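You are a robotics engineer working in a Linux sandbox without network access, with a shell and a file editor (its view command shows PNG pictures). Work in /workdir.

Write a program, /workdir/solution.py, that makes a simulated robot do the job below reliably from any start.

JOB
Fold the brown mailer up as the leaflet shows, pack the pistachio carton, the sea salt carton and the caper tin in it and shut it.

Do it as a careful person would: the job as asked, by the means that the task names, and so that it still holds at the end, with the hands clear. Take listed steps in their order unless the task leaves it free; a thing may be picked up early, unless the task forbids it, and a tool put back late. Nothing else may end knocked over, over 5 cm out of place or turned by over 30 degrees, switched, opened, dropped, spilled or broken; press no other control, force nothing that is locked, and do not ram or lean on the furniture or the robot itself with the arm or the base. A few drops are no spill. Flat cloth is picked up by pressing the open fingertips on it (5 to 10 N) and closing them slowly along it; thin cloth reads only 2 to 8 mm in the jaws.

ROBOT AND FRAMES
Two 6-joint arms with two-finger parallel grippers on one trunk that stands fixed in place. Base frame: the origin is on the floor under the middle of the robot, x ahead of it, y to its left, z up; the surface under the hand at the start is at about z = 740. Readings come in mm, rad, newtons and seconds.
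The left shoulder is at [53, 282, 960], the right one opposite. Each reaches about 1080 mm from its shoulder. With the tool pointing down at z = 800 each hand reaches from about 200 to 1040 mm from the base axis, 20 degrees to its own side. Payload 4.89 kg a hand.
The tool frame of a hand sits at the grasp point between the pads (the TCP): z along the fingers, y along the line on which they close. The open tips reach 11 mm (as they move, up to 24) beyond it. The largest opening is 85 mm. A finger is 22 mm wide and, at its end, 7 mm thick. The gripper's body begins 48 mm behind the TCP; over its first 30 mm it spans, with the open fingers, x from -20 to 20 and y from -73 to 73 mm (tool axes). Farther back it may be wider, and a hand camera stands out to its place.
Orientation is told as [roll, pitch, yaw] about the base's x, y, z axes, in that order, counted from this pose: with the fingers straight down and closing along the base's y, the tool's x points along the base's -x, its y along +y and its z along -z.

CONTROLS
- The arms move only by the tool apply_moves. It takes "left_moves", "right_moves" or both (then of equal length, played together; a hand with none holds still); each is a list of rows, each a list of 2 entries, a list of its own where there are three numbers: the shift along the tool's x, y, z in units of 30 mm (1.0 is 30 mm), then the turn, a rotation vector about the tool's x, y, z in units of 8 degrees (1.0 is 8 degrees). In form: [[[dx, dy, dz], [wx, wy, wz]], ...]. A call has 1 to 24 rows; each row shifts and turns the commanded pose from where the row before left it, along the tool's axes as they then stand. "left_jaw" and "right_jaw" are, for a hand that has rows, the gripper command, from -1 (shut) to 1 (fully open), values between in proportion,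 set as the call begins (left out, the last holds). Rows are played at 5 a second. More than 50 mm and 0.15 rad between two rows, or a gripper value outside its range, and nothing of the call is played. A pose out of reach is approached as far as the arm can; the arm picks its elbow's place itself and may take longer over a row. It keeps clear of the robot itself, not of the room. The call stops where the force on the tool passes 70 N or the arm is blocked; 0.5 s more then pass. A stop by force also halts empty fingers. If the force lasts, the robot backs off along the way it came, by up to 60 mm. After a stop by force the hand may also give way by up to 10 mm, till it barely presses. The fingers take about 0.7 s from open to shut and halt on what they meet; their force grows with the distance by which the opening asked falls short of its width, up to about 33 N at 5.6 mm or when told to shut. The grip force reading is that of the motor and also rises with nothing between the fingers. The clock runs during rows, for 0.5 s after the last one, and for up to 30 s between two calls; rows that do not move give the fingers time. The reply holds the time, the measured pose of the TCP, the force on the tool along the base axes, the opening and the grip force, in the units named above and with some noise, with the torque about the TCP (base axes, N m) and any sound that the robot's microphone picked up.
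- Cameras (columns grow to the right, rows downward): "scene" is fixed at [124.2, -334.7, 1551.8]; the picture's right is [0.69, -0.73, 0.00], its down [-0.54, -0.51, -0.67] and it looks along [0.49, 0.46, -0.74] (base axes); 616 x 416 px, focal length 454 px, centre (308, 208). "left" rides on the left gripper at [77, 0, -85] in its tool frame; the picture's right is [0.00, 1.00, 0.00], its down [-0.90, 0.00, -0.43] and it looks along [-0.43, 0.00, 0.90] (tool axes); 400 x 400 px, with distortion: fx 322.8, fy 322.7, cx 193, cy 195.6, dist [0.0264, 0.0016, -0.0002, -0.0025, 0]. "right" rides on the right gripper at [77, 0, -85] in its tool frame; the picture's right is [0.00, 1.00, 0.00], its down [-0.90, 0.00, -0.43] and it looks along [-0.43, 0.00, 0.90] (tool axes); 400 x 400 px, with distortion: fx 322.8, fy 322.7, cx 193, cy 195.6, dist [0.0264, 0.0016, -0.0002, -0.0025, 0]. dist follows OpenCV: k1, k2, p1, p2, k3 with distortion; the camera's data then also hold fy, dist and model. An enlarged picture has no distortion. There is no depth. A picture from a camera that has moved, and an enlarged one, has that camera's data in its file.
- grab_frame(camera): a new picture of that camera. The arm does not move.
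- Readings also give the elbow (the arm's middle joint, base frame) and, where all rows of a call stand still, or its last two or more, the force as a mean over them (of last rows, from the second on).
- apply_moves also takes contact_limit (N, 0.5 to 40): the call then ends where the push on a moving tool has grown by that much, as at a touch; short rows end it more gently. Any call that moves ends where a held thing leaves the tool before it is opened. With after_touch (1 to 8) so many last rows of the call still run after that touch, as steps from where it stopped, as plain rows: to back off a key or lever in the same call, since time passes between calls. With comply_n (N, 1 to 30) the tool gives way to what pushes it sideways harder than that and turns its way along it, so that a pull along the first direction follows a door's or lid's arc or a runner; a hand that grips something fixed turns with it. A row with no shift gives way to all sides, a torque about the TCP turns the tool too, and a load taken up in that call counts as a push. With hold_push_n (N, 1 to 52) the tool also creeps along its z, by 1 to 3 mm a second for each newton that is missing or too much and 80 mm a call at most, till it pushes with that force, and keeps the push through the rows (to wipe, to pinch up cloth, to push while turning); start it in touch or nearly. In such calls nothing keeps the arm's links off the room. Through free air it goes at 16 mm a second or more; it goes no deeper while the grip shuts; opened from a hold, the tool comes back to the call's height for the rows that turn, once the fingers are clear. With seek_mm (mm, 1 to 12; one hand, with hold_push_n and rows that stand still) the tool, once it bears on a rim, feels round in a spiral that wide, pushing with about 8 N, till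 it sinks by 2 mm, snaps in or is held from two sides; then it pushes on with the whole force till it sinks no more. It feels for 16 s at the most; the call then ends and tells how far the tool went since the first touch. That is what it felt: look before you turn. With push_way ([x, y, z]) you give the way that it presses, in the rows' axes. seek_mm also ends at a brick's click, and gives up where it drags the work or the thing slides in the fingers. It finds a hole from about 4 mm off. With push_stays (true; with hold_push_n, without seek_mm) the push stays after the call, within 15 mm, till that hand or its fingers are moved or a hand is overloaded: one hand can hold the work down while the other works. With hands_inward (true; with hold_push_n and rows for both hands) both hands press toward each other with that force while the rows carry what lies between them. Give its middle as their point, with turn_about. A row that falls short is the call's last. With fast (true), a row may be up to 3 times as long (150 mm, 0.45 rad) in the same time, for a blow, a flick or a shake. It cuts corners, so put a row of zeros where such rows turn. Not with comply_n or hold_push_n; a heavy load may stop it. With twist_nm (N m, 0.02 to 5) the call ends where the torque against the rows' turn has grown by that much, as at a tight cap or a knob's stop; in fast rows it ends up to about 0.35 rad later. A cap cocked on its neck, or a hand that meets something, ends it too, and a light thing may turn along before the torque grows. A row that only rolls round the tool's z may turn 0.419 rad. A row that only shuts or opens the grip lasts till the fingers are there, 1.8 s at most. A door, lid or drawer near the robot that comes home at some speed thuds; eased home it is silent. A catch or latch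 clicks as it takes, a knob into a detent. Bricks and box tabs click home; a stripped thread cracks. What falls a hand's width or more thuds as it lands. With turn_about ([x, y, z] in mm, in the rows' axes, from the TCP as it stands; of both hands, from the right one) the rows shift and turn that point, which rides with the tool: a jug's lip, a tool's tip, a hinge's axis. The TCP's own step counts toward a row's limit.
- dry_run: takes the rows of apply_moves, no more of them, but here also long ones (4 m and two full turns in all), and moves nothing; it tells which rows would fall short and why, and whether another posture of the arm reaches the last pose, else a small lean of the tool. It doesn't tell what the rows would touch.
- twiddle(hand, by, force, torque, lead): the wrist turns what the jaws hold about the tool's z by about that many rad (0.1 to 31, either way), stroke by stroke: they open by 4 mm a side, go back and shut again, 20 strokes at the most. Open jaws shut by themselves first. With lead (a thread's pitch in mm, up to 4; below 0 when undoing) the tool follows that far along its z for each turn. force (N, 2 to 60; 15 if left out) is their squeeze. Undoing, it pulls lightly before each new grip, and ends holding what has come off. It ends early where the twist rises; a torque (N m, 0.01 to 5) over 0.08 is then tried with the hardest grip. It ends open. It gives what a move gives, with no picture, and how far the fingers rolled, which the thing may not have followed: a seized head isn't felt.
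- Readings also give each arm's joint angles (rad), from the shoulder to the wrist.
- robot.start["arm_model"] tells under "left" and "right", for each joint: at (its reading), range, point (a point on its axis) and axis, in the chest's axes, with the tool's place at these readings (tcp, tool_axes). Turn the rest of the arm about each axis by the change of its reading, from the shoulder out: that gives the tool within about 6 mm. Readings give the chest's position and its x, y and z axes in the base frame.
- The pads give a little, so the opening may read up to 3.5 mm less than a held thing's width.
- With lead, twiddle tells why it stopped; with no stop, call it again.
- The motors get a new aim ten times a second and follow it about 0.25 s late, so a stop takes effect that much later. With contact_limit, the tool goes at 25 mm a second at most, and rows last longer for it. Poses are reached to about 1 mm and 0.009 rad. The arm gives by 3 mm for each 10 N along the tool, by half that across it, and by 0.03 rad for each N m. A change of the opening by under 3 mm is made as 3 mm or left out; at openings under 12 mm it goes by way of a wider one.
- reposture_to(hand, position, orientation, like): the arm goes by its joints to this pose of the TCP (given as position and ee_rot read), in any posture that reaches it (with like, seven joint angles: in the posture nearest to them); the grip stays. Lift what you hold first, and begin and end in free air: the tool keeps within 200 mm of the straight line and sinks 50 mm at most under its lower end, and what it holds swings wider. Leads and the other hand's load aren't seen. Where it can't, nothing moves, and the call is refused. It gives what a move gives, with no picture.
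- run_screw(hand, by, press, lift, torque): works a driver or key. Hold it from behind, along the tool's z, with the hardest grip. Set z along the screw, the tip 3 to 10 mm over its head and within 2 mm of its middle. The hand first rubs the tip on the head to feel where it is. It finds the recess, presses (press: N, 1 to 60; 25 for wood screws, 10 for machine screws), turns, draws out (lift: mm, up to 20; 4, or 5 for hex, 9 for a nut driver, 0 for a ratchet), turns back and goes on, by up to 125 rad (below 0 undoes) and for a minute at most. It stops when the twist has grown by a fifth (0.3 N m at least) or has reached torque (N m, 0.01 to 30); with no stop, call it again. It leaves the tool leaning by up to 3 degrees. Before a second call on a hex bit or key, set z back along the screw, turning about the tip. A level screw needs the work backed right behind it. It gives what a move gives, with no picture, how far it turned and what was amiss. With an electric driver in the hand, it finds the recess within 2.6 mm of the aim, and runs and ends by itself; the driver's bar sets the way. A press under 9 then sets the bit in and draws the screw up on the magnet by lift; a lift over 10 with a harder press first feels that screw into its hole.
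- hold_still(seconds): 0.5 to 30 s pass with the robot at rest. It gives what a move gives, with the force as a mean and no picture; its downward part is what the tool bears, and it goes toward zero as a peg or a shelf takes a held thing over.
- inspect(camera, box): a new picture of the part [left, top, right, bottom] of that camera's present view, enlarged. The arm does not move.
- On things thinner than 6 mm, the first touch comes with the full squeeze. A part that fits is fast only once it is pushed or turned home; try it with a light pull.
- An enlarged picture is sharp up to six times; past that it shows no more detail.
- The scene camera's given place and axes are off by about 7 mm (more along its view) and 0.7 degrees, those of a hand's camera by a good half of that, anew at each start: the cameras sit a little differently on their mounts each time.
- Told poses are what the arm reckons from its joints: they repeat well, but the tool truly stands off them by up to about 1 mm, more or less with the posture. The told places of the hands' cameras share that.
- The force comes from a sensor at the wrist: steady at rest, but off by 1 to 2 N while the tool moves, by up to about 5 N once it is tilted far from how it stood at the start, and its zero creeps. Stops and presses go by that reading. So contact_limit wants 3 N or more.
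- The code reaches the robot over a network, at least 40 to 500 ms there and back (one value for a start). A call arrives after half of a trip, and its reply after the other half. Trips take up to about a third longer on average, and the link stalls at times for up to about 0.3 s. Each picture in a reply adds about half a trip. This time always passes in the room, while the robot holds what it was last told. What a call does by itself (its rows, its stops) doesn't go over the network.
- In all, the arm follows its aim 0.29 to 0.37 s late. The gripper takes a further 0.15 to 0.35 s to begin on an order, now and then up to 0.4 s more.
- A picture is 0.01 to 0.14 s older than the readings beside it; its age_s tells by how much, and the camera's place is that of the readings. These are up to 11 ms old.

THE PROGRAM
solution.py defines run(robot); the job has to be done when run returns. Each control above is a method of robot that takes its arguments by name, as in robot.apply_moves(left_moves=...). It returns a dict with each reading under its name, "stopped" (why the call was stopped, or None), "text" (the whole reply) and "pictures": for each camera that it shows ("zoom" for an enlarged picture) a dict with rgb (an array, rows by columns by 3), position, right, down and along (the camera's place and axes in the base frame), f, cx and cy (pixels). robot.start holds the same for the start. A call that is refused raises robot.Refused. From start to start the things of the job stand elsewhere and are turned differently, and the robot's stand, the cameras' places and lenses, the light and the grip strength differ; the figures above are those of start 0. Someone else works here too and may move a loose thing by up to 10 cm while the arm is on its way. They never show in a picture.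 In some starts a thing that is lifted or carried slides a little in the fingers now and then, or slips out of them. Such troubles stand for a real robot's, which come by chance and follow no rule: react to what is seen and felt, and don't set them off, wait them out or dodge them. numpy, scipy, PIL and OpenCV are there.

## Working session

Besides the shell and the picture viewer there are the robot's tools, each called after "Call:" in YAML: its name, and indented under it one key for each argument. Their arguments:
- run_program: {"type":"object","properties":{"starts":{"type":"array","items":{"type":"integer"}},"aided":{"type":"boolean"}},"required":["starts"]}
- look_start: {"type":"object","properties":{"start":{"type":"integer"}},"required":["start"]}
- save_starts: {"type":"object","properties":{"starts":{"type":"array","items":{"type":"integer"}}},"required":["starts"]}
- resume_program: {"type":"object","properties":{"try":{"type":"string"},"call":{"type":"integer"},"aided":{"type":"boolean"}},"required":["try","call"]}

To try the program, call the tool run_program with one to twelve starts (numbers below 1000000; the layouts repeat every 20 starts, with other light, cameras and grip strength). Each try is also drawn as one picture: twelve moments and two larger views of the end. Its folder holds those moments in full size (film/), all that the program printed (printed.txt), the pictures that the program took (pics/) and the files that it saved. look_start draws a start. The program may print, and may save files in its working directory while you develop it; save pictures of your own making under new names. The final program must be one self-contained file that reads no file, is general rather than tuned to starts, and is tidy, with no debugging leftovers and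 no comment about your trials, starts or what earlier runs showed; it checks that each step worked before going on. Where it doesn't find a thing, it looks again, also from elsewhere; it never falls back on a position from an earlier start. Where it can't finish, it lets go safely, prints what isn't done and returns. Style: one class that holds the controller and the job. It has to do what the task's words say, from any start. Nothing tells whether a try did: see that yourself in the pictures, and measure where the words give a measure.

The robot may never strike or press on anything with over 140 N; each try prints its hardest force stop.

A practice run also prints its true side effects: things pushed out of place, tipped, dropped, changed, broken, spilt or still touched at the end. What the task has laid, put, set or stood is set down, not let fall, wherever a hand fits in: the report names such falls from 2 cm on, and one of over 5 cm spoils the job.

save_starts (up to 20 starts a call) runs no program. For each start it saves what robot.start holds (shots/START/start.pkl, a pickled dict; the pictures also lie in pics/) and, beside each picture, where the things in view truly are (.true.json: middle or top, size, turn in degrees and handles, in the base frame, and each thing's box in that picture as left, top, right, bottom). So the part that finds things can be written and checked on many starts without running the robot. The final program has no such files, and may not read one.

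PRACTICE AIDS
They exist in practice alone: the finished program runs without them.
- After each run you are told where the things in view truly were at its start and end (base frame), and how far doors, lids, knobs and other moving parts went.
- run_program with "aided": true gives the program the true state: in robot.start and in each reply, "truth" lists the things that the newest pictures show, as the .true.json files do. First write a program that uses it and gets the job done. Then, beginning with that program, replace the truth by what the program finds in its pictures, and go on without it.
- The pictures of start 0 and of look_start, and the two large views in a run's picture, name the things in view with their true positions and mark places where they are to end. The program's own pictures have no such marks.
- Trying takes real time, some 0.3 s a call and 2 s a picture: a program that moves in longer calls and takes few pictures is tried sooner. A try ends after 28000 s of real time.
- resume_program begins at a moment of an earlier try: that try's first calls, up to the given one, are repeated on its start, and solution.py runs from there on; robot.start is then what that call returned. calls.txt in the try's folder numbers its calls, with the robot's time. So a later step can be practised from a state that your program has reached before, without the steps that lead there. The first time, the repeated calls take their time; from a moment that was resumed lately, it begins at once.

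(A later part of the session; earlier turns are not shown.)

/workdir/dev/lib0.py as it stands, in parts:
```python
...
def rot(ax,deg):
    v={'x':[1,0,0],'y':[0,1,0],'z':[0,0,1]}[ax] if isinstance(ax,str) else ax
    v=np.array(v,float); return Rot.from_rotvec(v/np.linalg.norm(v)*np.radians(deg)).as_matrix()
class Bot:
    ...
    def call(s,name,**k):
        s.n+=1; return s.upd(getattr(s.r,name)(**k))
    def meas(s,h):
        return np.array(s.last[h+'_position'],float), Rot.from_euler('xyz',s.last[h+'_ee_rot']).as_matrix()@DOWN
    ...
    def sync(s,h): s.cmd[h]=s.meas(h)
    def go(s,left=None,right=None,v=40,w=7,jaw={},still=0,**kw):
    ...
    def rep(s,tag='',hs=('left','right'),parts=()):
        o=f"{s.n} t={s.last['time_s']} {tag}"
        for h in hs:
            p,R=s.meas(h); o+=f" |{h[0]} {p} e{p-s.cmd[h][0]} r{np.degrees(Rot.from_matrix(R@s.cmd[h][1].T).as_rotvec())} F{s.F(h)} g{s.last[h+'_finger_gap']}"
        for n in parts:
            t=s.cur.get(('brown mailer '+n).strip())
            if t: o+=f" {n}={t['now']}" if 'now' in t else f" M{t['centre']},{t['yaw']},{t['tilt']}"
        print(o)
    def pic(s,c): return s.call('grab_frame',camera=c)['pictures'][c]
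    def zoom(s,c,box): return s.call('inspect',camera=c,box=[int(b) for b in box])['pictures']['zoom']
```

Call:
run_program:
  starts: [11]
  aided: true

```text
start 11: the program ran to its end; ended at 36 s after 26 calls; force stops 0; side effects: none; picture: runs/003_start11/film.png
truly, at the start (base frame, mm): brown mailer middle [406.0, 187.0, 741.0], turned -90.0 degrees; pistachio carton middle [340.0, -145.0, 759.0], turned -143.0 degrees; brown mailer inside top [410.0, 187.0, 743.0], turned -90.0 degrees; sea salt carton middle [392.0, -206.0, 758.0], turned -139.0 degrees; caper tin middle [447.0, -271.0, 758.0], turned -139.0 degrees; mailer leaflet middle [837.0, 299.0, 873.0], turned -77.0 degrees; brown mailer left lid wing middle [600.0, 306.0, 741.0], turned to 0.0 degrees (shut 90.0, open 0.0); brown mailer tuck flap middle [693.0, 189.0, 741.0], turned to -0.0 degrees (shut 90.0, open 0.0); brown mailer lid middle [600.0, 188.0, 741.0], turned to -0.0 degrees (shut 90.0, open 0.0); brown mailer left back ear middle [502.0, 317.0, 741.0], turned to 0.0 degrees (shut 90.0, open 0.0); red parts board middle [392.0, -206.0, 744.0], turned -139.0 degrees; brown mailer back wall middle [504.0, 188.0, 741.0], turned to -0.0 degrees (shut 90.0, open 0.0); brown mailer right lid wing middle [602.0, 71.0, 741.0], turned to 0.0 degrees (shut 90.0, open 0.0); vinegar cruet middle [525.0, -590.0, 785.0], turned 90.0 degrees; brown mailer left outer wall middle [405.0, 325.0, 741.0], turned to 0.0 degrees (shut 90.0, open 0.0); brown mailer left wall top middle [405.0, 362.0, 741.0], turned to 0.0 degrees (shut 90.0, open 0.0)
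truly, at the end (base frame, mm): brown mailer middle [406.0, 187.0, 741.0], turned -90.0 degrees; pistachio carton middle [340.0, -145.0, 759.0], turned -143.0 degrees; brown mailer inside top [410.0, 187.0, 743.0], turned -90.0 degrees; sea salt carton middle [392.0, -206.0, 758.0], turned -139.0 degrees; caper tin middle [447.0, -271.0, 758.0], turned -139.0 degrees; brown mailer back wall middle [504.0, 188.0, 741.0], turned to -0.0 degrees (shut 90.0, open 0.0); brown mailer left back ear middle [502.0, 317.0, 741.0], turned to 0.0 degrees (shut 90.0, open 0.0); brown mailer left lid wing middle [600.0, 306.0, 741.0], turned to 0.0 degrees (shut 90.0, open 0.0); brown mailer lid middle [600.0, 188.0, 741.0], turned to -0.0 degrees (shut 90.0, open 0.0); brown mailer left outer wall middle [405.0, 325.0, 741.0], turned to 0.0 degrees (shut 90.0, open 0.0); brown mailer left wall top middle [405.0, 362.0, 741.0], turned to 0.0 degrees (shut 90.0, open 0.0); brown mailer left inner wall middle [405.0, 399.0, 741.0], turned to 0.0 degrees (shut 90.0, open 0.0); brown mailer right back ear middle [503.0, 59.0, 741.0], turned to 0.0 degrees (shut 90.0, open 0.0); brown mailer left front ear middle [308.0, 316.0, 741.0], turned to -0.0 degrees (shut 90.0, open 0.0); brown mailer front wall middle [308.0, 187.0, 741.0], turned to 0.0 degrees (shut 90.0, open 0.0); brown mailer tuck flap middle [693.0, 189.0, 741.0], turned to -0.0 degrees (shut 90.0, open 0.0)
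truly, parts that move: brown mailer left lid wing turns from 90 (shut) to 0 (open) degrees: 0 at the start, 0 to 0 on the way, 0 at the end; brown mailer tuck flap turns from 90 (shut) to 0 (open) degrees: -0 at the start, -0 to -0 on the way, -0 at the end; brown mailer lid turns from 90 (shut) to 0 (open) degrees: -0 at the start, -0 to -0 on the way, -0 at the end; brown mailer left back ear turns from 90 (shut) to 0 (open) degrees: 0 at the start, 0 to 0 on the way, 0 at the end; brown mailer back wall turns from 90 (shut) to 0 (open) degrees: -0 at the start, -0 to -0 on the way, -0 at the end; brown mailer right lid wing turns from 90 (shut) to 0 (open) degrees: 0 at the start, 0 to 0 on the way, 0 at the end; brown mailer left outer wall turns from 90 (shut) to 0 (open) degrees: 0 at the start, 0 to 0 on the way, 0 at the end; brown mailer left wall top turns from 90 (shut) to 0 (open) degrees: 0 at the start, 0 to 0 on the way, 0 at the end
```

```bash
cd /workdir; grep -v '^ *$' runs/003_start11/printed.txt | grep -v -E '^(left|right|chest)'; cat > dev/mont.py <<'E'
import sys,glob
from PIL import Image,ImageDraw
# usage: mont.py out cols cell files...
out,cols,cell=sys.argv[1],int(sys.argv[2]),int(sys.argv[3]); fs=sys.argv[4:]
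ims=[Image.open(f).convert('RGB') for f in fs]
ims=[i.resize((cell,int(cell*i.size[1]/i.size[0])),Image.LANCZOS) for i in ims]
h=max(i.size[1] for i in ims); rows=(len(ims)+cols-1)//cols
W=Image.new('RGB',(cols*cell,rows*h)); d=ImageDraw.Draw(W)
for k,i in enumerate(ims):
    W.paste(i,((k%cols)*cell,(k//cols)*h)); d.text(((k%cols)*cell+3,(k//cols)*h+3),fs[k].split('/')[-1][:-4],fill=(255,0,0))
W.save(out)
E
python3 dev/mont.py tmp/a.png 4 400 $(ls runs/003_start11/pics/*.png | grep -v 000_)
```

```text
1 t=1.9  |l [ 503.1  187.7 1130. ] e[ 0.4  0.7 -0.1] r[-0.1 -0.3 -0.2] F[-0.7  1.2  0.8] g85.0 |r [ 638.8 -267.8  995.4] e[0.  0.1 0. ] r[0. 0. 0.] F[-0.3 -0.3 -0.2] g85.0
time_s: 1.9
3 t=4.9  |l [438.  360.3 890.4] e[-0.7  0.3  0.3] r[-0.3  0.  -0. ] F[-0.9  0.8  0.8] g85.0 |r [ 638.7 -267.8  995.5] e[-0.1  0.1  0.1] r[0. 0. 0.] F[-0.3  0.   0. ] g85.0
5 t=6.7  |l [342.4 299.9 890.9] e[-0.3 -0.1  0.8] r[-0.  -0.2 -0.2] F[-0.8  1.   0.8] g85.0 |r [ 638.8 -267.8  995.3] e[ 0.   0.1 -0.1] r[0. 0. 0.] F[-0.5 -0.2  0.1] g85.0
7 t=9.4  |l [553.5 299.6 890.3] e[ 0.8 -0.4  0.2] r[-0.1  0.1 -0.2] F[-1.1  0.7  1.1] g85.0 |r [ 638.7 -267.9  995.5] e[-0.1  0.   0.1] r[ 0.  -0.1  0. ] F[-0.6  0.  -0.2] g85.0
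9 t=11.5  |l [692.5 269.6 889.8] e[-0.2 -0.4 -0.3] r[-0.1  0.  -0.2] F[-0.9  1.   0.8] g85.0 |r [ 638.7 -267.9  995.5] e[-0.1  0.   0.1] r[ 0.  -0.1  0. ] F[-0.1 -0.1 -0.1] g85.0
11 t=14.6  |l [342.5 187.3 890.6] e[-0.2  0.3  0.5] r[-0.1 -0.3 -0.2] F[-0.9  0.9  1. ] g85.0 |r [ 638.9 -267.8  995.3] e[ 0.1  0.1 -0.1] r[0. 0. 0.] F[-0.2 -0.7  0.2] g85.0
17 t=23.2  |l [499.8 250.6 900.6] e[-0.2  0.6  0.6] r[-0.1  0.  -0.1] F[-0.1  0.6  0.1] g85.0 |r [ 499.9  -20.4 1033.1] e[-0.1 -0.3  0.4] r[-0.1 -0.5  0.1] F[ 1.5  1.3 -0.7] g85.0
real 30.27004837989807
```

View /workdir/tmp/a.png

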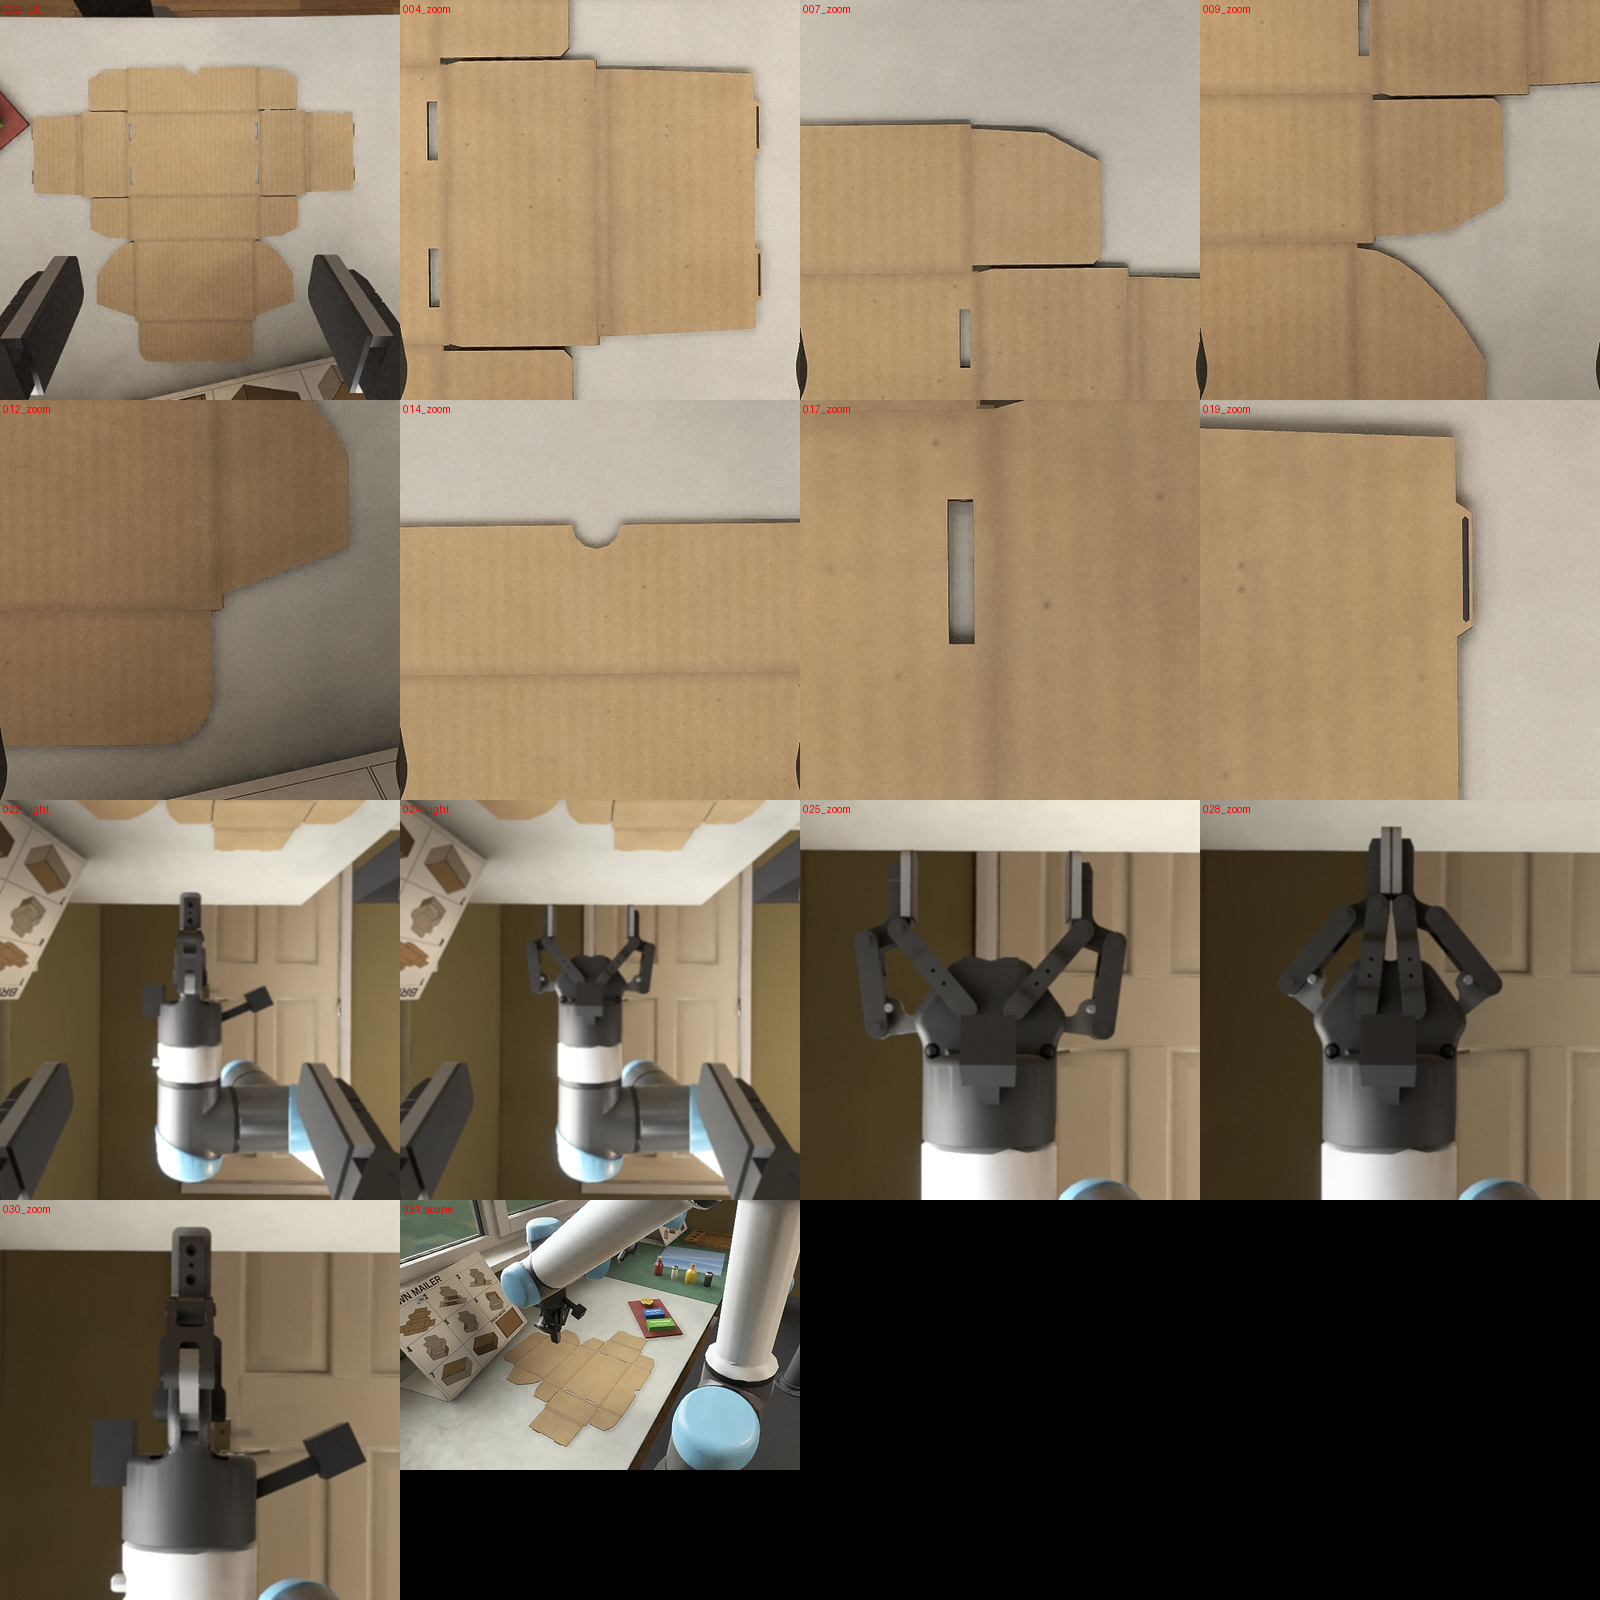

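```bash
cd /workdir; cat > tmp/rect.py <<'E'
import json,numpy as np,cv2
def load(f):
    c=json.load(open(f+'.json')); c['rgb']=cv2.imread(f+'.png'); return c
def proj(c,P):
    d=P-np.array(c['position']); z=d@np.array(c['along']); x=d@np.array(c['right'])/z; y=d@np.array(c['down'])/z
    if 'dist' in c:
        k1,k2,p1,p2,k3=c['dist']; r=x*x+y*y; s=1+k1*r+k2*r*r
        x,y=x*s+2*p1*x*y+p2*(r+2*x*x),y*s+p1*(r+2*y*y)+2*p2*x*y
    return x*c['f']+c['cx'],y*c.get('fy',c['f'])+c['cy']
a=np.radians(-89.6);R=np.array([[np.cos(a),-np.sin(a),0],[np.sin(a),np.cos(a),0],[0,0,1]])
S=4
X,Y=np.meshgrid(np.arange(-260,30,1/S),np.arange(330,-145,-1/S))
P=np.stack([X,Y,0*X],-1)@R.T+[406,187.3,743]
for n in ['004','007','009','012','014','017','019']:
    c=load(f'runs/003_start11/pics/{n}_zoom'); u,v=proj(c,P)
    im=cv2.remap(c['rgb'],(u-.5).astype('f4'),(v-.5).astype('f4'),cv2.INTER_LINEAR).astype(float)
    m=((im[...,2]-im[...,0])/(im[...,2]+im[...,0]+1)>0.16)&(im[...,2]>90)
    cs,_=cv2.findContours(m.astype('u1'),cv2.RETR_LIST,cv2.CHAIN_APPROX_NONE)
    for k in cs:
        if cv2.contourArea(k)>300:
            k=cv2.approxPolyDP(k,2.5,True)[:,0]; print(n,[(float(X[j,i]),float(Y[j,i])) for i,j in k])
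# gripper silhouettes
for n,ax in (('025',1),('028',1),('030',0)):
    c=load(f'runs/003_start11/pics/{n}_zoom')
    A,Z=np.meshgrid(np.arange(-110,110,.4),np.arange(40,-180,-.4))
    P2=np.stack([500-A,250+0*A,900-Z],-1);u,v=proj(c,P2)
    im=cv2.remap(c['rgb'],(u-.5).astype('f4'),(v-.5).astype('f4'),cv2.INTER_LINEAR)
    im=np.clip((im/255.)**.55*255,0,255).astype('u1')
    for g in range(-100,101,20): cv2.line(im,(int((g+110)/.4),0),(int((g+110)/.4),550),(0,0,255) if g==0 else (0,200,0),1); cv2.putText(im,str(g),(int((g+110)/.4),545),0,.35,(255,0,0))
    for g in range(20,-180,-20): cv2.line(im,(0,int((40-g)/.4)),(550,int((40-g)/.4)),(0,0,255) if g==0 else (0,200,0),1); cv2.putText(im,str(g),(0,int((40-g)/.4)),0,.35,(255,255,255))
    cv2.imwrite(f'tmp/g{n}.png',im)
E
python3 tmp/rect.py; python3 dev/mont.py tmp/a.png 3 550 tmp/g025.png tmp/g028.png tmp/g030.png
```

```text
004 [(-97.75, -19.25), (-96.0, -19.5), (-96.25, -46.0), (-101.0, -45.25), (-100.5, -20.25)]
004 [(-100.5, 48.25), (-96.0, 48.0), (-96.0, 21.75), (-100.0, 21.25), (-101.0, 22.25)]
004 [(-245.5, 58.75), (-245.75, 47.25), (-248.5, 45.0), (-248.5, 24.25), (-246.0, 21.75), (-245.5, 19.5), (-245.5, -19.75), (-248.5, -22.75), (-248.5, -43.0), (-245.75, -46.0), (-245.25, -57.25), (-231.5, -58.75), (-175.25, -60.5), (-174.0, -61.5), (-174.0, -64.0), (-172.5, -64.75), (-110.0, -64.5), (-105.0, -63.0), (-102.25, -64.0), (-102.5, -66.0), (-157.75, -66.5), (-161.25, -69.75), (-161.25, -92.0), (-84.0, -92.75), (-82.75, 57.75), (-85.75, 74.25), (-85.75, 79.0), (-83.0, 90.75), (-161.5, 91.25), (-161.5, 71.75), (-157.75, 68.5), (-104.0, 68.5), (-102.5, 68.0), (-102.5, 66.5), (-105.25, 65.25), (-111.25, 66.75), (-160.25, 67.0), (-173.75, 66.0), (-174.5, 62.0)]
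007 [(-100.5, -19.25), (-96.0, -19.5), (-96.25, -44.5), (-97.0, -46.5), (-100.25, -46.25), (-101.0, -44.75), (-101.25, -24.75)]
007 [(-205.75, -3.75), (-204.25, -21.75), (-206.0, -30.0), (-206.25, -59.25), (-186.0, -60.25), (-187.75, -60.75), (-174.25, -60.5), (-173.25, -65.0), (-112.75, -64.75), (-106.0, -63.25), (-102.25, -64.25), (-102.75, -66.25), (-157.5, -66.5), (-159.25, -67.75), (-161.25, -70.75), (-161.5, -89.25), (-161.25, -112.75), (-159.5, -114.75), (-136.25, -127.0), (-102.75, -129.0), (-101.5, -131.5), (-23.75, -131.5), (-22.75, -38.25), (-25.75, -22.75), (-25.75, -15.5), (-23.0, -5.25)]
009 [(-152.25, 206.0), (-151.75, 187.25), (-142.75, 172.5), (-133.25, 159.5), (-123.0, 148.75), (-114.0, 142.0), (-107.25, 139.5), (-108.0, 139.0), (-106.5, 138.25), (-107.25, 138.75), (-106.25, 139.0), (-102.75, 137.25), (-94.25, 136.25), (-94.0, 134.25), (-101.0, 134.0), (-102.5, 131.25), (-136.25, 128.5), (-160.25, 115.5), (-161.0, 113.75), (-160.75, 72.25), (-156.5, 68.25), (-102.0, 68.5), (-101.75, 66.5), (-105.0, 65.5), (-110.0, 66.75), (-172.75, 66.75), (-173.25, 63.25), (-174.5, 62.25), (-205.0, 61.5), (-206.0, 24.0), (-100.25, 22.75), (-100.5, 45.0), (-99.25, 48.0), (-96.75, 48.0), (-95.75, 46.0), (-95.25, 22.75), (-23.0, 22.0), (-21.5, 172.0), (-24.75, 193.0), (-21.75, 205.0)]
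012 [(7.25, 319.5), (-65.75, 319.5), (-74.75, 317.75), (-82.5, 312.0), (-86.5, 305.75), (-88.25, 299.0), (-87.75, 258.25), (-92.25, 258.5), (-93.75, 257.0), (-93.25, 251.0), (-146.25, 232.0), (-151.5, 229.25), (-151.25, 188.0), (-135.25, 163.0), (7.75, 161.5), (9.0, 311.0)]
014 [(-93.25, -4.75), (-93.5, -9.25), (-91.75, -21.5), (-93.75, -31.25), (-94.5, -132.0), (-14.5, -132.0), (-12.25, -130.75), (-10.75, -126.0), (-8.0, -123.5), (-2.0, -121.25), (3.75, -122.5), (6.75, -125.0), (10.0, -131.75), (29.75, -132.0), (29.75, -5.75)]
017 [(-100.25, -19.0), (-95.5, -19.25), (-95.75, -46.0), (-100.25, -45.75)]
017 [(-141.75, 10.25), (-142.5, -63.75), (-110.0, -64.25), (-104.5, -62.75), (-102.0, -63.25), (-101.75, -64.25), (-68.5, -64.5), (-67.75, 9.5)]
019 [(-247.0, -22.75), (-246.25, -23.5), (-246.0, -41.75), (-246.75, -42.5), (-247.75, -41.75), (-247.75, -23.5)]
019 [(-245.25, 10.0), (-245.25, -20.0), (-248.25, -22.5), (-248.25, -43.0), (-245.25, -46.5), (-245.25, -57.0), (-237.75, -58.0), (-197.75, -59.25), (-197.25, 9.75)]
```

View /workdir/tmp/a.png

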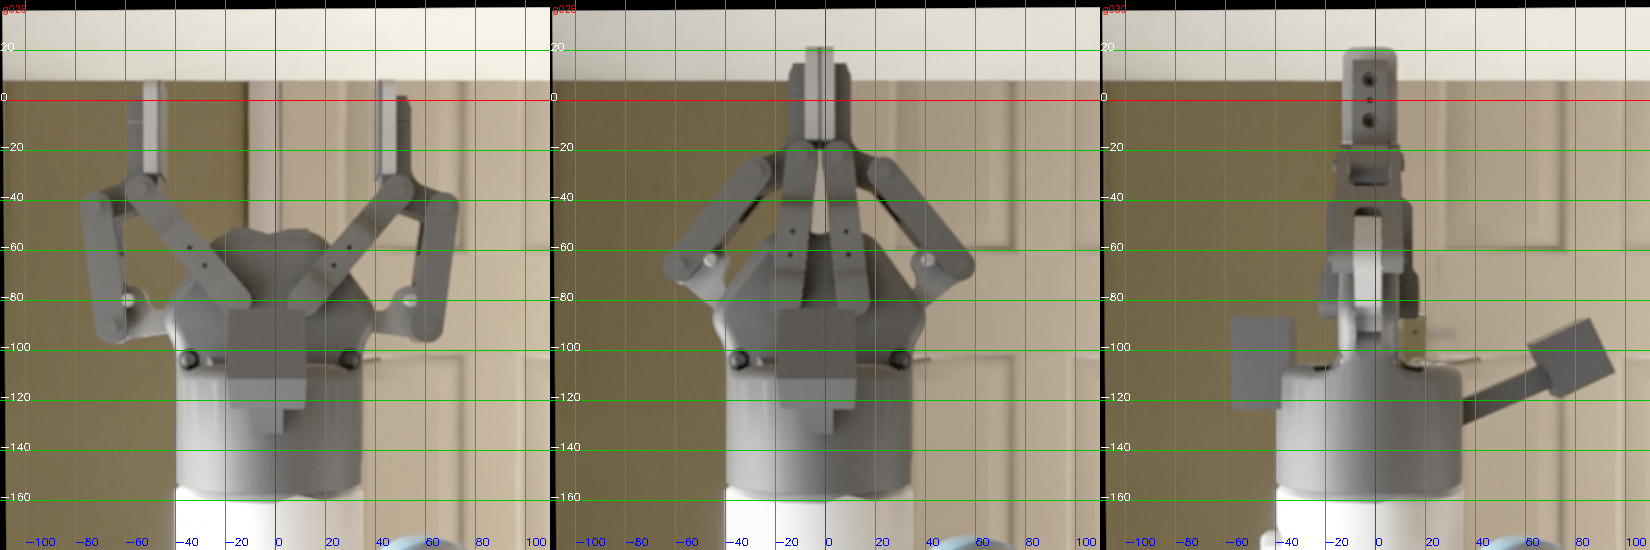

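```bash
cd /workdir; cat >> dev/lib0.py <<'E'
class Fr:
    def __init__(s,x,y,yaw): s.o=np.array([x,y,740.]); s.R=rot('z',yaw)
    def pose(s,p,z=(0,0,-1),x=(0,-1,0),tip=(0,0,24)):
        z=np.array(z,float); z/=np.linalg.norm(z); x=np.array(x,float); x-=z*(x@z); x/=np.linalg.norm(x)
        R=s.R@np.stack([x,np.cross(z,x),z],1); return (s.o+s.R@np.array(p,float)-R@np.array(tip,float),R)
def sd(a): return np.sin(np.radians(a))
def cd(a): return np.cos(np.radians(a))
E
cat > dev/e2.py <<'E'
def run(robot):
    b=Bot(robot); M=Fr(406,187.3,-89.6); P=M.pose
    zr=(-sd(30),0,-cd(30))
    b.go(left=P([-40,-145,250]),right=P([200,20,200],zr),jaw={'left':0,'right':0}); b.pic('left')
    b.go(left=P([-70,-148,12]),right=P([60,20,18],zr)); b.rep('',parts=['','front wall'])
    b.go(right=P([60,20,0],zr),v=1.5,contact_limit=5); b.rep('touch',['right']); print(b.last['text'])
    b.go(right=b.cmd['right'],still=3); b.rep('still',['right'])
    p,R=b.cmd['right']; b.go(right=(p-[0,0,3],R),still=3); b.rep('down3',['right'])
    b.go(right=b.cmd['right'],still=3); b.rep('still',['right'])
    b.go(left=P([-70,-148,-5]),v=1.5,contact_limit=3); b.rep('touch')
    b.go(left=b.cmd['left'],still=3); b.rep('still')
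    for i in range(4):
        p,R=b.cmd['left']; b.go(left=(p+[0,0,.4],R),still=3); b.rep('up',['left'])
    z=b.cmd['left'][0][2]-b.meas('left')[0][2]+0.7
    b.go(left=P([-70,-148,z]),still=2); b.rep('',['left'])
    for y in (-145,-144,-143,-142):
        b.go(left=P([-70,y,z]),still=2); b.rep(y,parts=['','front wall'])
    for a in (3,6,10,15,20,30,40,50,60):
        r=67
        b.go(left=P([-70,-64-r*cd(a)-1.5*sd(a)-11,z+r*sd(a)]),still=2,v=3); b.rep(a,parts=['','front wall'])
        if a in(20,60): b.zoom('scene',[150,150,450,400])
    p,R=b.cmd['left']; b.go(left=(p+[-50,0,0],R),still=3,v=10); b.rep('off',parts=['','front wall'])
    for i in range(2): b.call('hold_still',seconds=5); b.rep('wait',[],parts=['','front wall'])
    b.zoom('scene',[150,150,450,400])
    print(' '*3000)
E
cat dev/lib0.py dev/e2.py > solution.py
```

```text
(no output)
```

Call:
run_program:
  starts: [11]
  aided: true

```text
start 11: the program ran to its end; ended at 66 s after 33 calls; force stops 0; side effects: kit is still touched; picture: runs/004_start11/film.png
truly, at the start (base frame, mm): brown mailer middle [406.0, 187.0, 741.0], turned -90.0 degrees; pistachio carton middle [340.0, -145.0, 759.0], turned -143.0 degrees; brown mailer inside top [410.0, 187.0, 743.0], turned -90.0 degrees; sea salt carton middle [392.0, -206.0, 758.0], turned -139.0 degrees; caper tin middle [447.0, -271.0, 758.0], turned -139.0 degrees; mailer leaflet middle [837.0, 299.0, 873.0], turned -77.0 degrees; brown mailer left lid wing middle [600.0, 306.0, 741.0], turned to 0.0 degrees (shut 90.0, open 0.0); brown mailer tuck flap middle [693.0, 189.0, 741.0], turned to -0.0 degrees (shut 90.0, open 0.0); brown mailer lid middle [600.0, 188.0, 741.0], turned to -0.0 degrees (shut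 90.0, open 0.0); brown mailer left back ear middle [502.0, 317.0, 741.0], turned to 0.0 degrees (shut 90.0, open 0.0); red parts board middle [392.0, -206.0, 744.0], turned -139.0 degrees; brown mailer back wall middle [504.0, 188.0, 741.0], turned to -0.0 degrees (shut 90.0, open 0.0); brown mailer right lid wing middle [602.0, 71.0, 741.0], turned to 0.0 degrees (shut 90.0, open 0.0); vinegar cruet middle [525.0, -590.0, 785.0], turned 90.0 degrees; brown mailer left outer wall middle [405.0, 325.0, 741.0], turned to 0.0 degrees (shut 90.0, open 0.0); brown mailer left wall top middle [405.0, 362.0, 741.0], turned to 0.0 degrees (shut 90.0, open 0.0)
truly, at the end (base frame, mm): brown mailer middle [406.0, 187.0, 741.0], turned -90.0 degrees; brown mailer inside top [410.0, 187.0, 743.0], turned -90.0 degrees; brown mailer right outer wall middle [407.0, 50.0, 741.0], turned to 0.0 degrees (shut 90.0, open 0.0); brown mailer right back ear middle [503.0, 59.0, 741.0], turned to 0.0 degrees (shut 90.0, open 0.0); brown mailer right wall top middle [407.0, 12.0, 741.0], turned to -0.0 degrees (shut 90.0, open 0.0); brown mailer back wall middle [504.0, 188.0, 741.0], turned to 0.0 degrees (shut 90.0, open 0.0); brown mailer right front ear middle [310.0, 58.0, 741.0], turned to 0.0 degrees (shut 90.0, open 0.0); brown mailer front wall middle [308.0, 187.0, 741.0], turned to 0.0 degrees (shut 90.0, open 0.0); brown mailer right inner wall middle [407.0, -24.0, 741.0], turned to 0.0 degrees (shut 90.0, open 0.0); brown mailer left front ear middle [308.0, 316.0, 742.0], turned to -0.0 degrees (shut 90.0, open 0.0); brown mailer right lid wing middle [602.0, 71.0, 741.0], turned to 0.0 degrees (shut 90.0, open 0.0); brown mailer lid middle [600.0, 188.0, 741.0], turned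 to -0.0 degrees (shut 90.0, open 0.0); brown mailer left outer wall middle [405.0, 325.0, 741.0], turned to -0.0 degrees (shut 90.0, open 0.0); brown mailer left back ear middle [502.0, 317.0, 741.0], turned to 0.0 degrees (shut 90.0, open 0.0); brown mailer left wall top middle [405.0, 362.0, 741.0], turned to 0.0 degrees (shut 90.0, open 0.0); brown mailer left inner wall middle [405.0, 399.0, 741.0], turned to 0.0 degrees (shut 90.0, open 0.0)
truly, parts that move: brown mailer left lid wing turns from 90 (shut) to 0 (open) degrees: 0 at the start, 0 to 0 on the way, 0 at the end; brown mailer tuck flap turns from 90 (shut) to 0 (open) degrees: -0 at the start, -0 to -0 on the way, -0 at the end; brown mailer lid turns from 90 (shut) to 0 (open) degrees: -0 at the start, -0 to -0 on the way, -0 at the end; brown mailer left back ear turns from 90 (shut) to 0 (open) degrees: 0 at the start, 0 to 0 on the way, 0 at the end; brown mailer back wall turns from 90 (shut) to 0 (open) degrees: -0 at the start, -0 to -0 on the way, 0 at the end; brown mailer right lid wing turns from 90 (shut) to 0 (open) degrees: 0 at the start, 0 to 0 on the way, 0 at the end; brown mailer left outer wall turns from 90 (shut) to 0 (open) degrees: 0 at the start, 0 to 0 on the way, -0 at the end; brown mailer left wall top turns from 90 (shut) to 0 (open) degrees: 0 at the start, 0 to 0 on the way, 0 at the end
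```

```bash
cd /workdir; R=$(ls -d runs/* | tail -1); grep -v '^ *$' $R/printed.txt | grep -v -E '^(left_|right_|chest)'; python3 dev/mont.py tmp/a.png 3 520 $(ls $R/pics/*.png | grep zoom)
```

```text
3 t=7.2  |l [257.3 252.  807.3] e[-0.2 -4.3 31.3] r[-0.   0.1  0. ] F[0.  1.2 0.4] g0.0 |r [426.1 114.6 779.1] e[-0.4 -0.8  0.3] r[0. 0. 0.] F[-0.1  0.5 -0.5] g0.0 M[406.0, 187.0, 741.0],-90.0,0 front wall=0.0
  STOP 4 stopped in row 12 (right hand): the force on the tool changed by as much as was asked; the commanded pose now lies on the row's line, as far along as the tool got
4 t=10.5 touch |r [426.4 114.8 765.8] e[0. 0. 0.] r[0. 0. 0.] F[0.2 1.  0.6] g0.0
time_s: 10.5
right joints allow a turn about the tool's z of: [2.269, -3.665]
stopped in row 12 (right hand): the force on the tool changed by as much as was asked; the commanded pose now lies on the row's line, as far along as the tool got
5 t=12.1 still |r [426.4 114.8 765.8] e[0. 0. 0.] r[0. 0. 0.] F[0.2 1.  0.8] g0.0
6 t=13.9 down3 |r [426.2 114.7 765.1] e[-0.2 -0.1  2.3] r[ 0.2  0.  -0. ] F[-0.8  0.3  5.4] g0.0
7 t=15.5 still |r [426.2 114.7 765.1] e[-0.2 -0.1  2.3] r[ 0.2  0.  -0. ] F[-0.7  0.4  5.5] g0.0
8 t=19.0 touch |l [257.2 252.  806.2] e[-0.3 -4.3 47.2] r[0.1 0.1 0. ] F[-0.3  0.6  0.9] g0.0 |r [426.2 114.7 765.1] e[-0.2 -0.1  2.3] r[ 0.2  0.  -0. ] F[-0.8  0.7  5.6] g0.0
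9 t=20.6 still |l [257.2 252.  806.2] e[-0.3 -4.3 47.2] r[0.1 0.1 0. ] F[-0.3  0.8  0.7] g0.0 |r [426.2 114.7 765.1] e[-0.2 -0.1  2.3] r[ 0.2  0.  -0. ] F[-0.6  0.4  5.5] g0.0
10 t=22.3 up |l [257.1 252.  806.2] e[-0.4 -4.3 46.8] r[0.1 0.1 0. ] F[-0.3  0.9  0.7] g0.0
11 t=24.0 up |l [257.1 252.  806.2] e[-0.4 -4.3 46.4] r[0.1 0.1 0. ] F[-0.2  0.9  0.7] g0.0
12 t=25.8 up |l [257.2 252.2 807.3] e[-0.3 -4.1 47.1] r[0.1 0.1 0. ] F[-0.2  0.9  0. ] g0.0
13 t=27.4 up |l [257.2 252.2 807.3] e[-0.3 -4.1 46.7] r[0.1 0.1 0. ] F[-0.2  1.  -0. ] g0.0
14 t=28.5  |l [257.2 252.2 807.3] e[-0.3 -4.1 89.3] r[0.1 0.1 0. ] F[-0.2  1.  -0.1] g0.0
15 t=29.9 -145 |l [260.1 252.7 807.3] e[-0.4 -3.6 89.3] r[0.1 0.1 0. ] F[-0.2  0.1  0. ] g0.0 |r [426.2 114.7 765.2] e[-0.2 -0.1  2.4] r[ 0.2  0.  -0. ] F[-0.6  0.4  5.4] g0.0 M[406.0, 187.0, 741.0],-90.0,0 front wall=0.0
16 t=31.4 -144 |l [261.7 252.  807.3] e[ 0.2 -4.3 89.3] r[0.1 0.1 0. ] F[0.1 0.5 0.2] g0.0 |r [426.2 114.7 765.1] e[-0.2 -0.1  2.3] r[ 0.2  0.  -0. ] F[-0.5  0.3  5.3] g0.0 M[406.0, 187.0, 741.0],-90.0,0 front wall=0.0
17 t=32.9 -143 |l [262.4 252.5 807.4] e[-0.1 -3.8 89.4] r[0.1 0.1 0. ] F[-0.1  0.7  0.3] g0.0 |r [426.2 114.7 765.1] e[-0.2 -0.1  2.3] r[ 0.2  0.  -0. ] F[-0.5  0.4  5.4] g0.0 M[406.0, 187.0, 741.0],-90.0,0 front wall=0.0
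18 t=34.4 -142 |l [263.6 252.1 807.5] e[ 0.1 -4.2 89.5] r[0.1 0.1 0. ] F[-0.2  0.8 -0.1] g0.0 |r [426.2 114.7 765.2] e[-0.2 -0.1  2.4] r[ 0.2  0.  -0. ] F[-0.5  0.4  5.3] g0.0 M[406.0, 187.0, 741.0],-90.0,0 front wall=0.0
19 t=36.0 3 |l [263.3 252.2 810.7] e[-0.2 -4.1 89.2] r[0.1 0.1 0. ] F[0.3 0.1 0.2] g0.0 |r [426.2 114.7 765.2] e[-0.2 -0.1  2.4] r[ 0.2  0.  -0. ] F[-0.5  0.4  5.4] g0.0 M[406.0, 187.0, 741.0],-90.0,0 front wall=0.0
20 t=37.7 6 |l [263.  252.1 814.7] e[-0.7 -4.2 89.7] r[-0.   0.1  0. ] F[-0.   0.7  0.1] g0.0 |r [426.2 114.7 765.2] e[-0.2 -0.1  2.4] r[ 0.2  0.  -0. ] F[-0.3  0.4  5.4] g0.0 M[406.0, 187.0, 741.0],-90.0,0 front wall=0.0
21 t=39.3 10 |l [264.  251.8 819.1] e[-0.3 -4.5 89.5] r[-0.   0.1  0. ] F[-0.   0.7 -0. ] g0.0 |r [426.3 114.7 765.2] e[-0.1 -0.1  2.4] r[ 0.2  0.  -0. ] F[-0.4  0.5  5.4] g0.0 M[406.0, 187.0, 741.0],-90.0,0 front wall=0.0
22 t=41.0 15 |l [264.9 252.5 825.3] e[-0.5 -3.8 90. ] r[0.1 0.1 0. ] F[-0.1  0.2 -0.2] g0.0 |r [426.3 114.7 765.2] e[-0.1 -0.1  2.4] r[ 0.2  0.  -0. ] F[-0.3  0.4  5.4] g0.0 M[406.0, 187.0, 741.0],-90.0,0 front wall=0.0
23 t=42.7 20 |l [266.8 252.6 830.8] e[-0.2 -3.7 89.9] r[-0.   0.1  0. ] F[-0.3  0.4 -0.2] g0.0 |r [426.3 114.7 765.2] e[-0.1 -0.1  2.4] r[ 0.2  0.  -0. ] F[-0.4  0.4  5.5] g0.0 M[406.0, 187.0, 741.0],-90.0,0 front wall=0.0
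25 t=45.2 30 |l [271.9 251.9 840.7] e[ 0.2 -4.5 89.2] r[0.1 0.1 0. ] F[-0.3  0.3  0. ] g0.0 |r [426.3 114.7 765.2] e[-0.1 -0.1  2.4] r[ 0.2  0.  -0. ] F[-0.3  0.5  5.4] g0.0 M[406.0, 187.0, 741.0],-90.0,0 front wall=0.0
26 t=47.2 40 |l [278.3 252.2 850.5] e[ 0.1 -4.2 89.4] r[0.1 0.1 0. ] F[-0.3  0.6  0.1] g0.0 |r [426.3 114.7 765.2] e[-0.1 -0.1  2.4] r[ 0.2  0.  -0. ] F[-0.3  0.5  5.4] g0.0 M[406.0, 187.0, 741.0],-90.0,0 front wall=0.0
27 t=49.3 50 |l [285.8 252.  858.5] e[-0.5 -4.5 89.2] r[0.1 0.1 0. ] F[-0.4  0.4  0. ] g0.0 |r [426.3 114.7 765.1] e[-0.1 -0.1  2.3] r[ 0.2  0.  -0. ] F[-0.2  0.4  5.4] g0.0 M[406.0, 187.0, 741.0],-90.0,0 front wall=0.0
28 t=51.4 60 |l [295.3 252.3 865.5] e[-0.4 -4.2 89.5] r[0.1 0.1 0. ] F[-0.3  0.6 -0.3] g0.0 |r [426.3 114.7 765.2] e[-0.1 -0.1  2.4] r[ 0.2  0.  -0. ] F[-0.3  0.4  5.4] g0.0 M[406.0, 187.0, 741.0],-90.0,0 front wall=0.0
30 t=54.2 off |l [246.1 252.5 865.5] e[ 0.4 -4.  89.5] r[-0.   0.1  0. ] F[ 0.3  0.7 -0. ] g0.0 |r [426.3 114.7 765.2] e[-0.1 -0.1  2.4] r[ 0.2  0.  -0. ] F[-0.3  0.3  5.3] g0.0 M[406.0, 187.0, 741.0],-90.0,0 front wall=0.0
31 t=60.0 wait M[406.0, 187.0, 741.0],-90.0,0 front wall=0.0
32 t=65.8 wait M[406.0, 187.0, 741.0],-90.0,0 front wall=0.0
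```

```bash
cd /workdir; cat >> dev/lib0.py <<'E'
def dry(b,**tg):
    args={}
    for h,ps in tg.items():
        rows=[]; p,R=b.cmd[h]
        for q,Q in (ps if isinstance(ps,list) else [ps]):
            rows.append([(R.T@(q-p)/30).tolist(),(np.degrees(Rot.from_matrix(R.T@Q).as_rotvec())/8).tolist()]); p,R=q,Q
        args[h+'_moves']=rows
    b.n+=1; return b.r.dry_run(**args)
E
cat > dev/e3.py <<'E'
def run(robot):
    b=Bot(robot); M=Fr(406,187.3,-89.6); P=M.pose
    zr=(-sd(30),0,-cd(30))
    b.go(left=P([-40,-145,250]),right=P([300,20,200]),jaw={'left':0,'right':0}); b.pic('left')
    r=dry(b,left=P([-70,-148,12])); print({k:v for k,v in r.items() if k!='truth'})
    print(dry(b,left=P([-70,-148,12],x=(1,0,0)))['text'])
    print(dry(b,left=[P([-70,-100,12],x=(1,0,0)),P([-70,-300,12],x=(1,0,0))])['text'])
    print(dry(b,left=[P([70,-100,12],x=(1,0,0)),P([70,-300,12],x=(1,0,0))])['text'])
    print(dry(b,left=[P([70,-100,12]),P([70,-300,12])])['text'])
    b.go(left=P([-40,0,100]),right=P([300,0,100]))
    print('hands',dry(b,right=P([-40,0,100]))['text'])
    print('hands30',dry(b,right=[P([300,0,100],zr),P([-40,0,100],zr)])['text'])
    r=b.go(right=P([-40,0,100])); print(r['text']); b.rep(); b.pic('scene')
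    b.sync('right')
    r=b.go(right=P([200,0,100],zr)); b.rep()
    r=b.go(right=P([-40,0,100],zr),v=20); print(r['text'][-400:]); b.rep(); b.pic('scene')
    b.sync('right')
    b.go(right=P([350,100,300],(-.6,-1,-.1),(0,0,1))); b.pic('right')
    print(' '*3000)
E
cat dev/lib0.py dev/e3.py > solution.py; cat > dev/out.sh <<'E'
cd /workdir; R=$(ls -d runs/* | tail -1); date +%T; grep -v '^ *$' $R/printed.txt | grep -v -E '^(left_|right_|chest)'; python3 dev/mont.py tmp/a.png ${1:-3} ${2:-520} $(ls $R/pics/*.png | grep -v /000_ | grep -E "${3:-.}")
E
```

```text
(no output)
```

Call:
run_program:
  starts: [11]

```text
start 11: the program ran to its end; ended at 20 s after 17 calls; force stops 2, the hardest at 78 N; side effects: none; picture: runs/005_start11/film.png
truly, at the start (base frame, mm): brown mailer middle [406.0, 187.0, 741.0], turned -90.0 degrees; pistachio carton middle [340.0, -145.0, 759.0], turned -143.0 degrees; brown mailer inside top [410.0, 187.0, 743.0], turned -90.0 degrees; sea salt carton middle [392.0, -206.0, 758.0], turned -139.0 degrees; caper tin middle [447.0, -271.0, 758.0], turned -139.0 degrees; mailer leaflet middle [837.0, 299.0, 873.0], turned -77.0 degrees; brown mailer left lid wing middle [600.0, 306.0, 741.0], turned to 0.0 degrees (shut 90.0, open 0.0); brown mailer tuck flap middle [693.0, 189.0, 741.0], turned to -0.0 degrees (shut 90.0, open 0.0); brown mailer lid middle [600.0, 188.0, 741.0], turned to -0.0 degrees (shut 90.0, open 0.0); brown mailer left back ear middle [502.0, 317.0, 741.0], turned to 0.0 degrees (shut 90.0, open 0.0); red parts board middle [392.0, -206.0, 744.0], turned -139.0 degrees; brown mailer back wall middle [504.0, 188.0, 741.0], turned to -0.0 degrees (shut 90.0, open 0.0); brown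 mailer right lid wing middle [602.0, 71.0, 741.0], turned to 0.0 degrees (shut 90.0, open 0.0); vinegar cruet middle [525.0, -590.0, 785.0], turned 90.0 degrees; brown mailer left outer wall middle [405.0, 325.0, 741.0], turned to 0.0 degrees (shut 90.0, open 0.0); brown mailer left wall top middle [405.0, 362.0, 741.0], turned to 0.0 degrees (shut 90.0, open 0.0)
truly, at the end (base frame, mm): brown mailer middle [406.0, 187.0, 741.0], turned -90.0 degrees; pistachio carton middle [340.0, -145.0, 759.0], turned -143.0 degrees; brown mailer inside top [410.0, 187.0, 743.0], turned -90.0 degrees; sea salt carton middle [392.0, -206.0, 758.0], turned -139.0 degrees; caper tin middle [447.0, -271.0, 758.0], turned -139.0 degrees; brown mailer left outer wall middle [405.0, 325.0, 741.0], turned to 0.0 degrees (shut 90.0, open 0.0); brown mailer left wall top middle [405.0, 362.0, 741.0], turned to 0.0 degrees (shut 90.0, open 0.0); brown mailer left back ear middle [502.0, 317.0, 741.0], turned to 0.0 degrees (shut 90.0, open 0.0); brown mailer back wall middle [504.0, 188.0, 741.0], turned to -0.0 degrees (shut 90.0, open 0.0); brown mailer left front ear middle [308.0, 316.0, 741.0], turned to -0.0 degrees (shut 90.0, open 0.0); brown mailer front wall middle [308.0, 187.0, 741.0], turned to 0.0 degrees (shut 90.0, open 0.0); brown mailer left inner wall middle [405.0, 399.0, 741.0], turned to 0.0 degrees (shut 90.0, open 0.0); brown mailer left lid wing middle [600.0, 306.0, 741.0], turned to 0.0 degrees (shut 90.0, open 0.0); brown mailer lid middle [600.0, 188.0, 741.0], turned to -0.0 degrees (shut 90.0, open 0.0); brown mailer right outer wall middle [406.0, 50.0, 741.0], turned to 0.0 degrees (shut 90.0, open 0.0); brown mailer right back ear middle [503.0, 59.0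, 741.0], turned to 0.0 degrees (shut 90.0, open 0.0)
truly, parts that move: brown mailer left lid wing turns from 90 (shut) to 0 (open) degrees: 0 at the start, 0 to 0 on the way, 0 at the end; brown mailer tuck flap turns from 90 (shut) to 0 (open) degrees: -0 at the start, -0 to -0 on the way, -0 at the end; brown mailer lid turns from 90 (shut) to 0 (open) degrees: -0 at the start, -0 to -0 on the way, -0 at the end; brown mailer left back ear turns from 90 (shut) to 0 (open) degrees: 0 at the start, 0 to 0 on the way, 0 at the end; brown mailer back wall turns from 90 (shut) to 0 (open) degrees: -0 at the start, -0 to -0 on the way, -0 at the end; brown mailer right lid wing turns from 90 (shut) to 0 (open) degrees: 0 at the start, 0 to 0 on the way, 0 at the end; brown mailer left outer wall turns from 90 (shut) to 0 (open) degrees: 0 at the start, 0 to 0 on the way, 0 at the end; brown mailer left wall top turns from 90 (shut) to 0 (open) degrees: 0 at the start, 0 to 0 on the way, 0 at the end
```

```bash
bash /workdir/dev/out.sh 2 616
```

```text
05:02:43
{'stopped': None, 'text': "left hand would fall short: row 1 (row 1: the arm would meet the robot's body; short by 33.0 mm and 0.0 rad; no clear posture reaches the last pose from here; it does with the tool turned by [-0.262, 0.0, 0.0] rad about the base axes)", 'left hand would fall short': "row 1 (row 1: the arm would meet the robot's body; short by 33.0 mm and 0.0 rad; no clear posture reaches the last pose from here; it does with the tool turned by [-0.262, 0.0, 0.0] rad about the base axes)", 'pictures': {}}
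left hand would fall short: row 1 (row 1: the arm would meet the robot's body; short by 32.0 mm and 0.209 rad; no clear posture reaches the last pose from here; it does with the tool turned by [0.0, -0.262, 0.0] rad about the base axes)
left hand would fall short: row 2 (row 2: the arm would meet the robot's body; short by 171.0 mm and 0.0 rad; no clear posture reaches the last pose from here)
left hand would fall short: row 2 (row 2: the arm would meet the robot's body; short by 88.0 mm and 0.0 rad; no clear posture reaches the last pose from here)
left hand would fall short: row 2 (row 2: the arm would meet the robot's body; short by 71.0 mm and 0.0 rad; no clear posture reaches the last pose from here)
hands right hand would fall short: row 1 (row 1: the arm would meet the other arm; short by 80.0 mm and 0.0 rad; no clear posture reaches the last pose from here; it does with the tool turned by [0.0, 0.524, 0.0] rad about the base axes)
hands30 every row is in reach
  STOP 11 stopped in row 8 (left hand): the force on the tool passed its limit at 78 N (the readings are from after the stop) (hand on the other arm); the commanded pose is now the measured one
time_s: 10.1
right hand out of reach, approached as far as the arm can: row 7 (row 7: the arm would meet the other arm; short by 5.0 mm and 0.0 rad)
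right joints allow a turn about the tool's z of: [2.269, -3.84]
stops so far: 1, the hardest at 78 N
stopped in row 8 (left hand): the force on the tool passed its limit at 78 N (the readings are from after the stop) (hand on the other arm); the commanded pose is now the measured one
11 t=10.1  |l [407.4 242.3 862.4] e[ 1.7 15.  -1.6] r[-4.7 -0.   0.1] F[0.  0.5 0.3] g0.0 |r [408.4 128.  860.1] e[0. 0. 0.] r[0. 0. 0.] F[ 0.   0.4 -0.9] g0.0
13 t=12.2  |l [407.1 242.2 862.8] e[ 1.4 14.9 -1.2] r[-3.2 -0.   0.1] F[-0.3  0.2  0.1] g0.0 |r [406.4 -25.4 866.7] e[-1.1 -0.7  5.9] r[-1.4 -0.2 -0.1] F[ 1.   0.4 -0.8] g0.0
  STOP 14 stopped in row 12 (left hand): the force on the tool passed its limit at 78 N (the readings are from after the stop) (hand on the other arm); the commanded pose is now the measured one
 joints allow a turn about the tool's z of: [2.269, -3.84]
stops so far: 2, the hardest at 78 N
stopped in row 12 (left hand): the force on the tool passed its limit at 78 N (the readings are from after the stop) (hand on the other arm); the commanded pose is now the measured one
14 t=15.7  |l [410.3 256.6 863. ] e[ 4.6 29.3 -1. ] r[-9.  -0.3 -0.2] F[-0.4  0.9  0.4] g0.0 |r [408.2 190.8 862.1] e[0. 0. 0.] r[0. 0. 0.] F[ 0.9  1.2 -1.4] g0.0
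```

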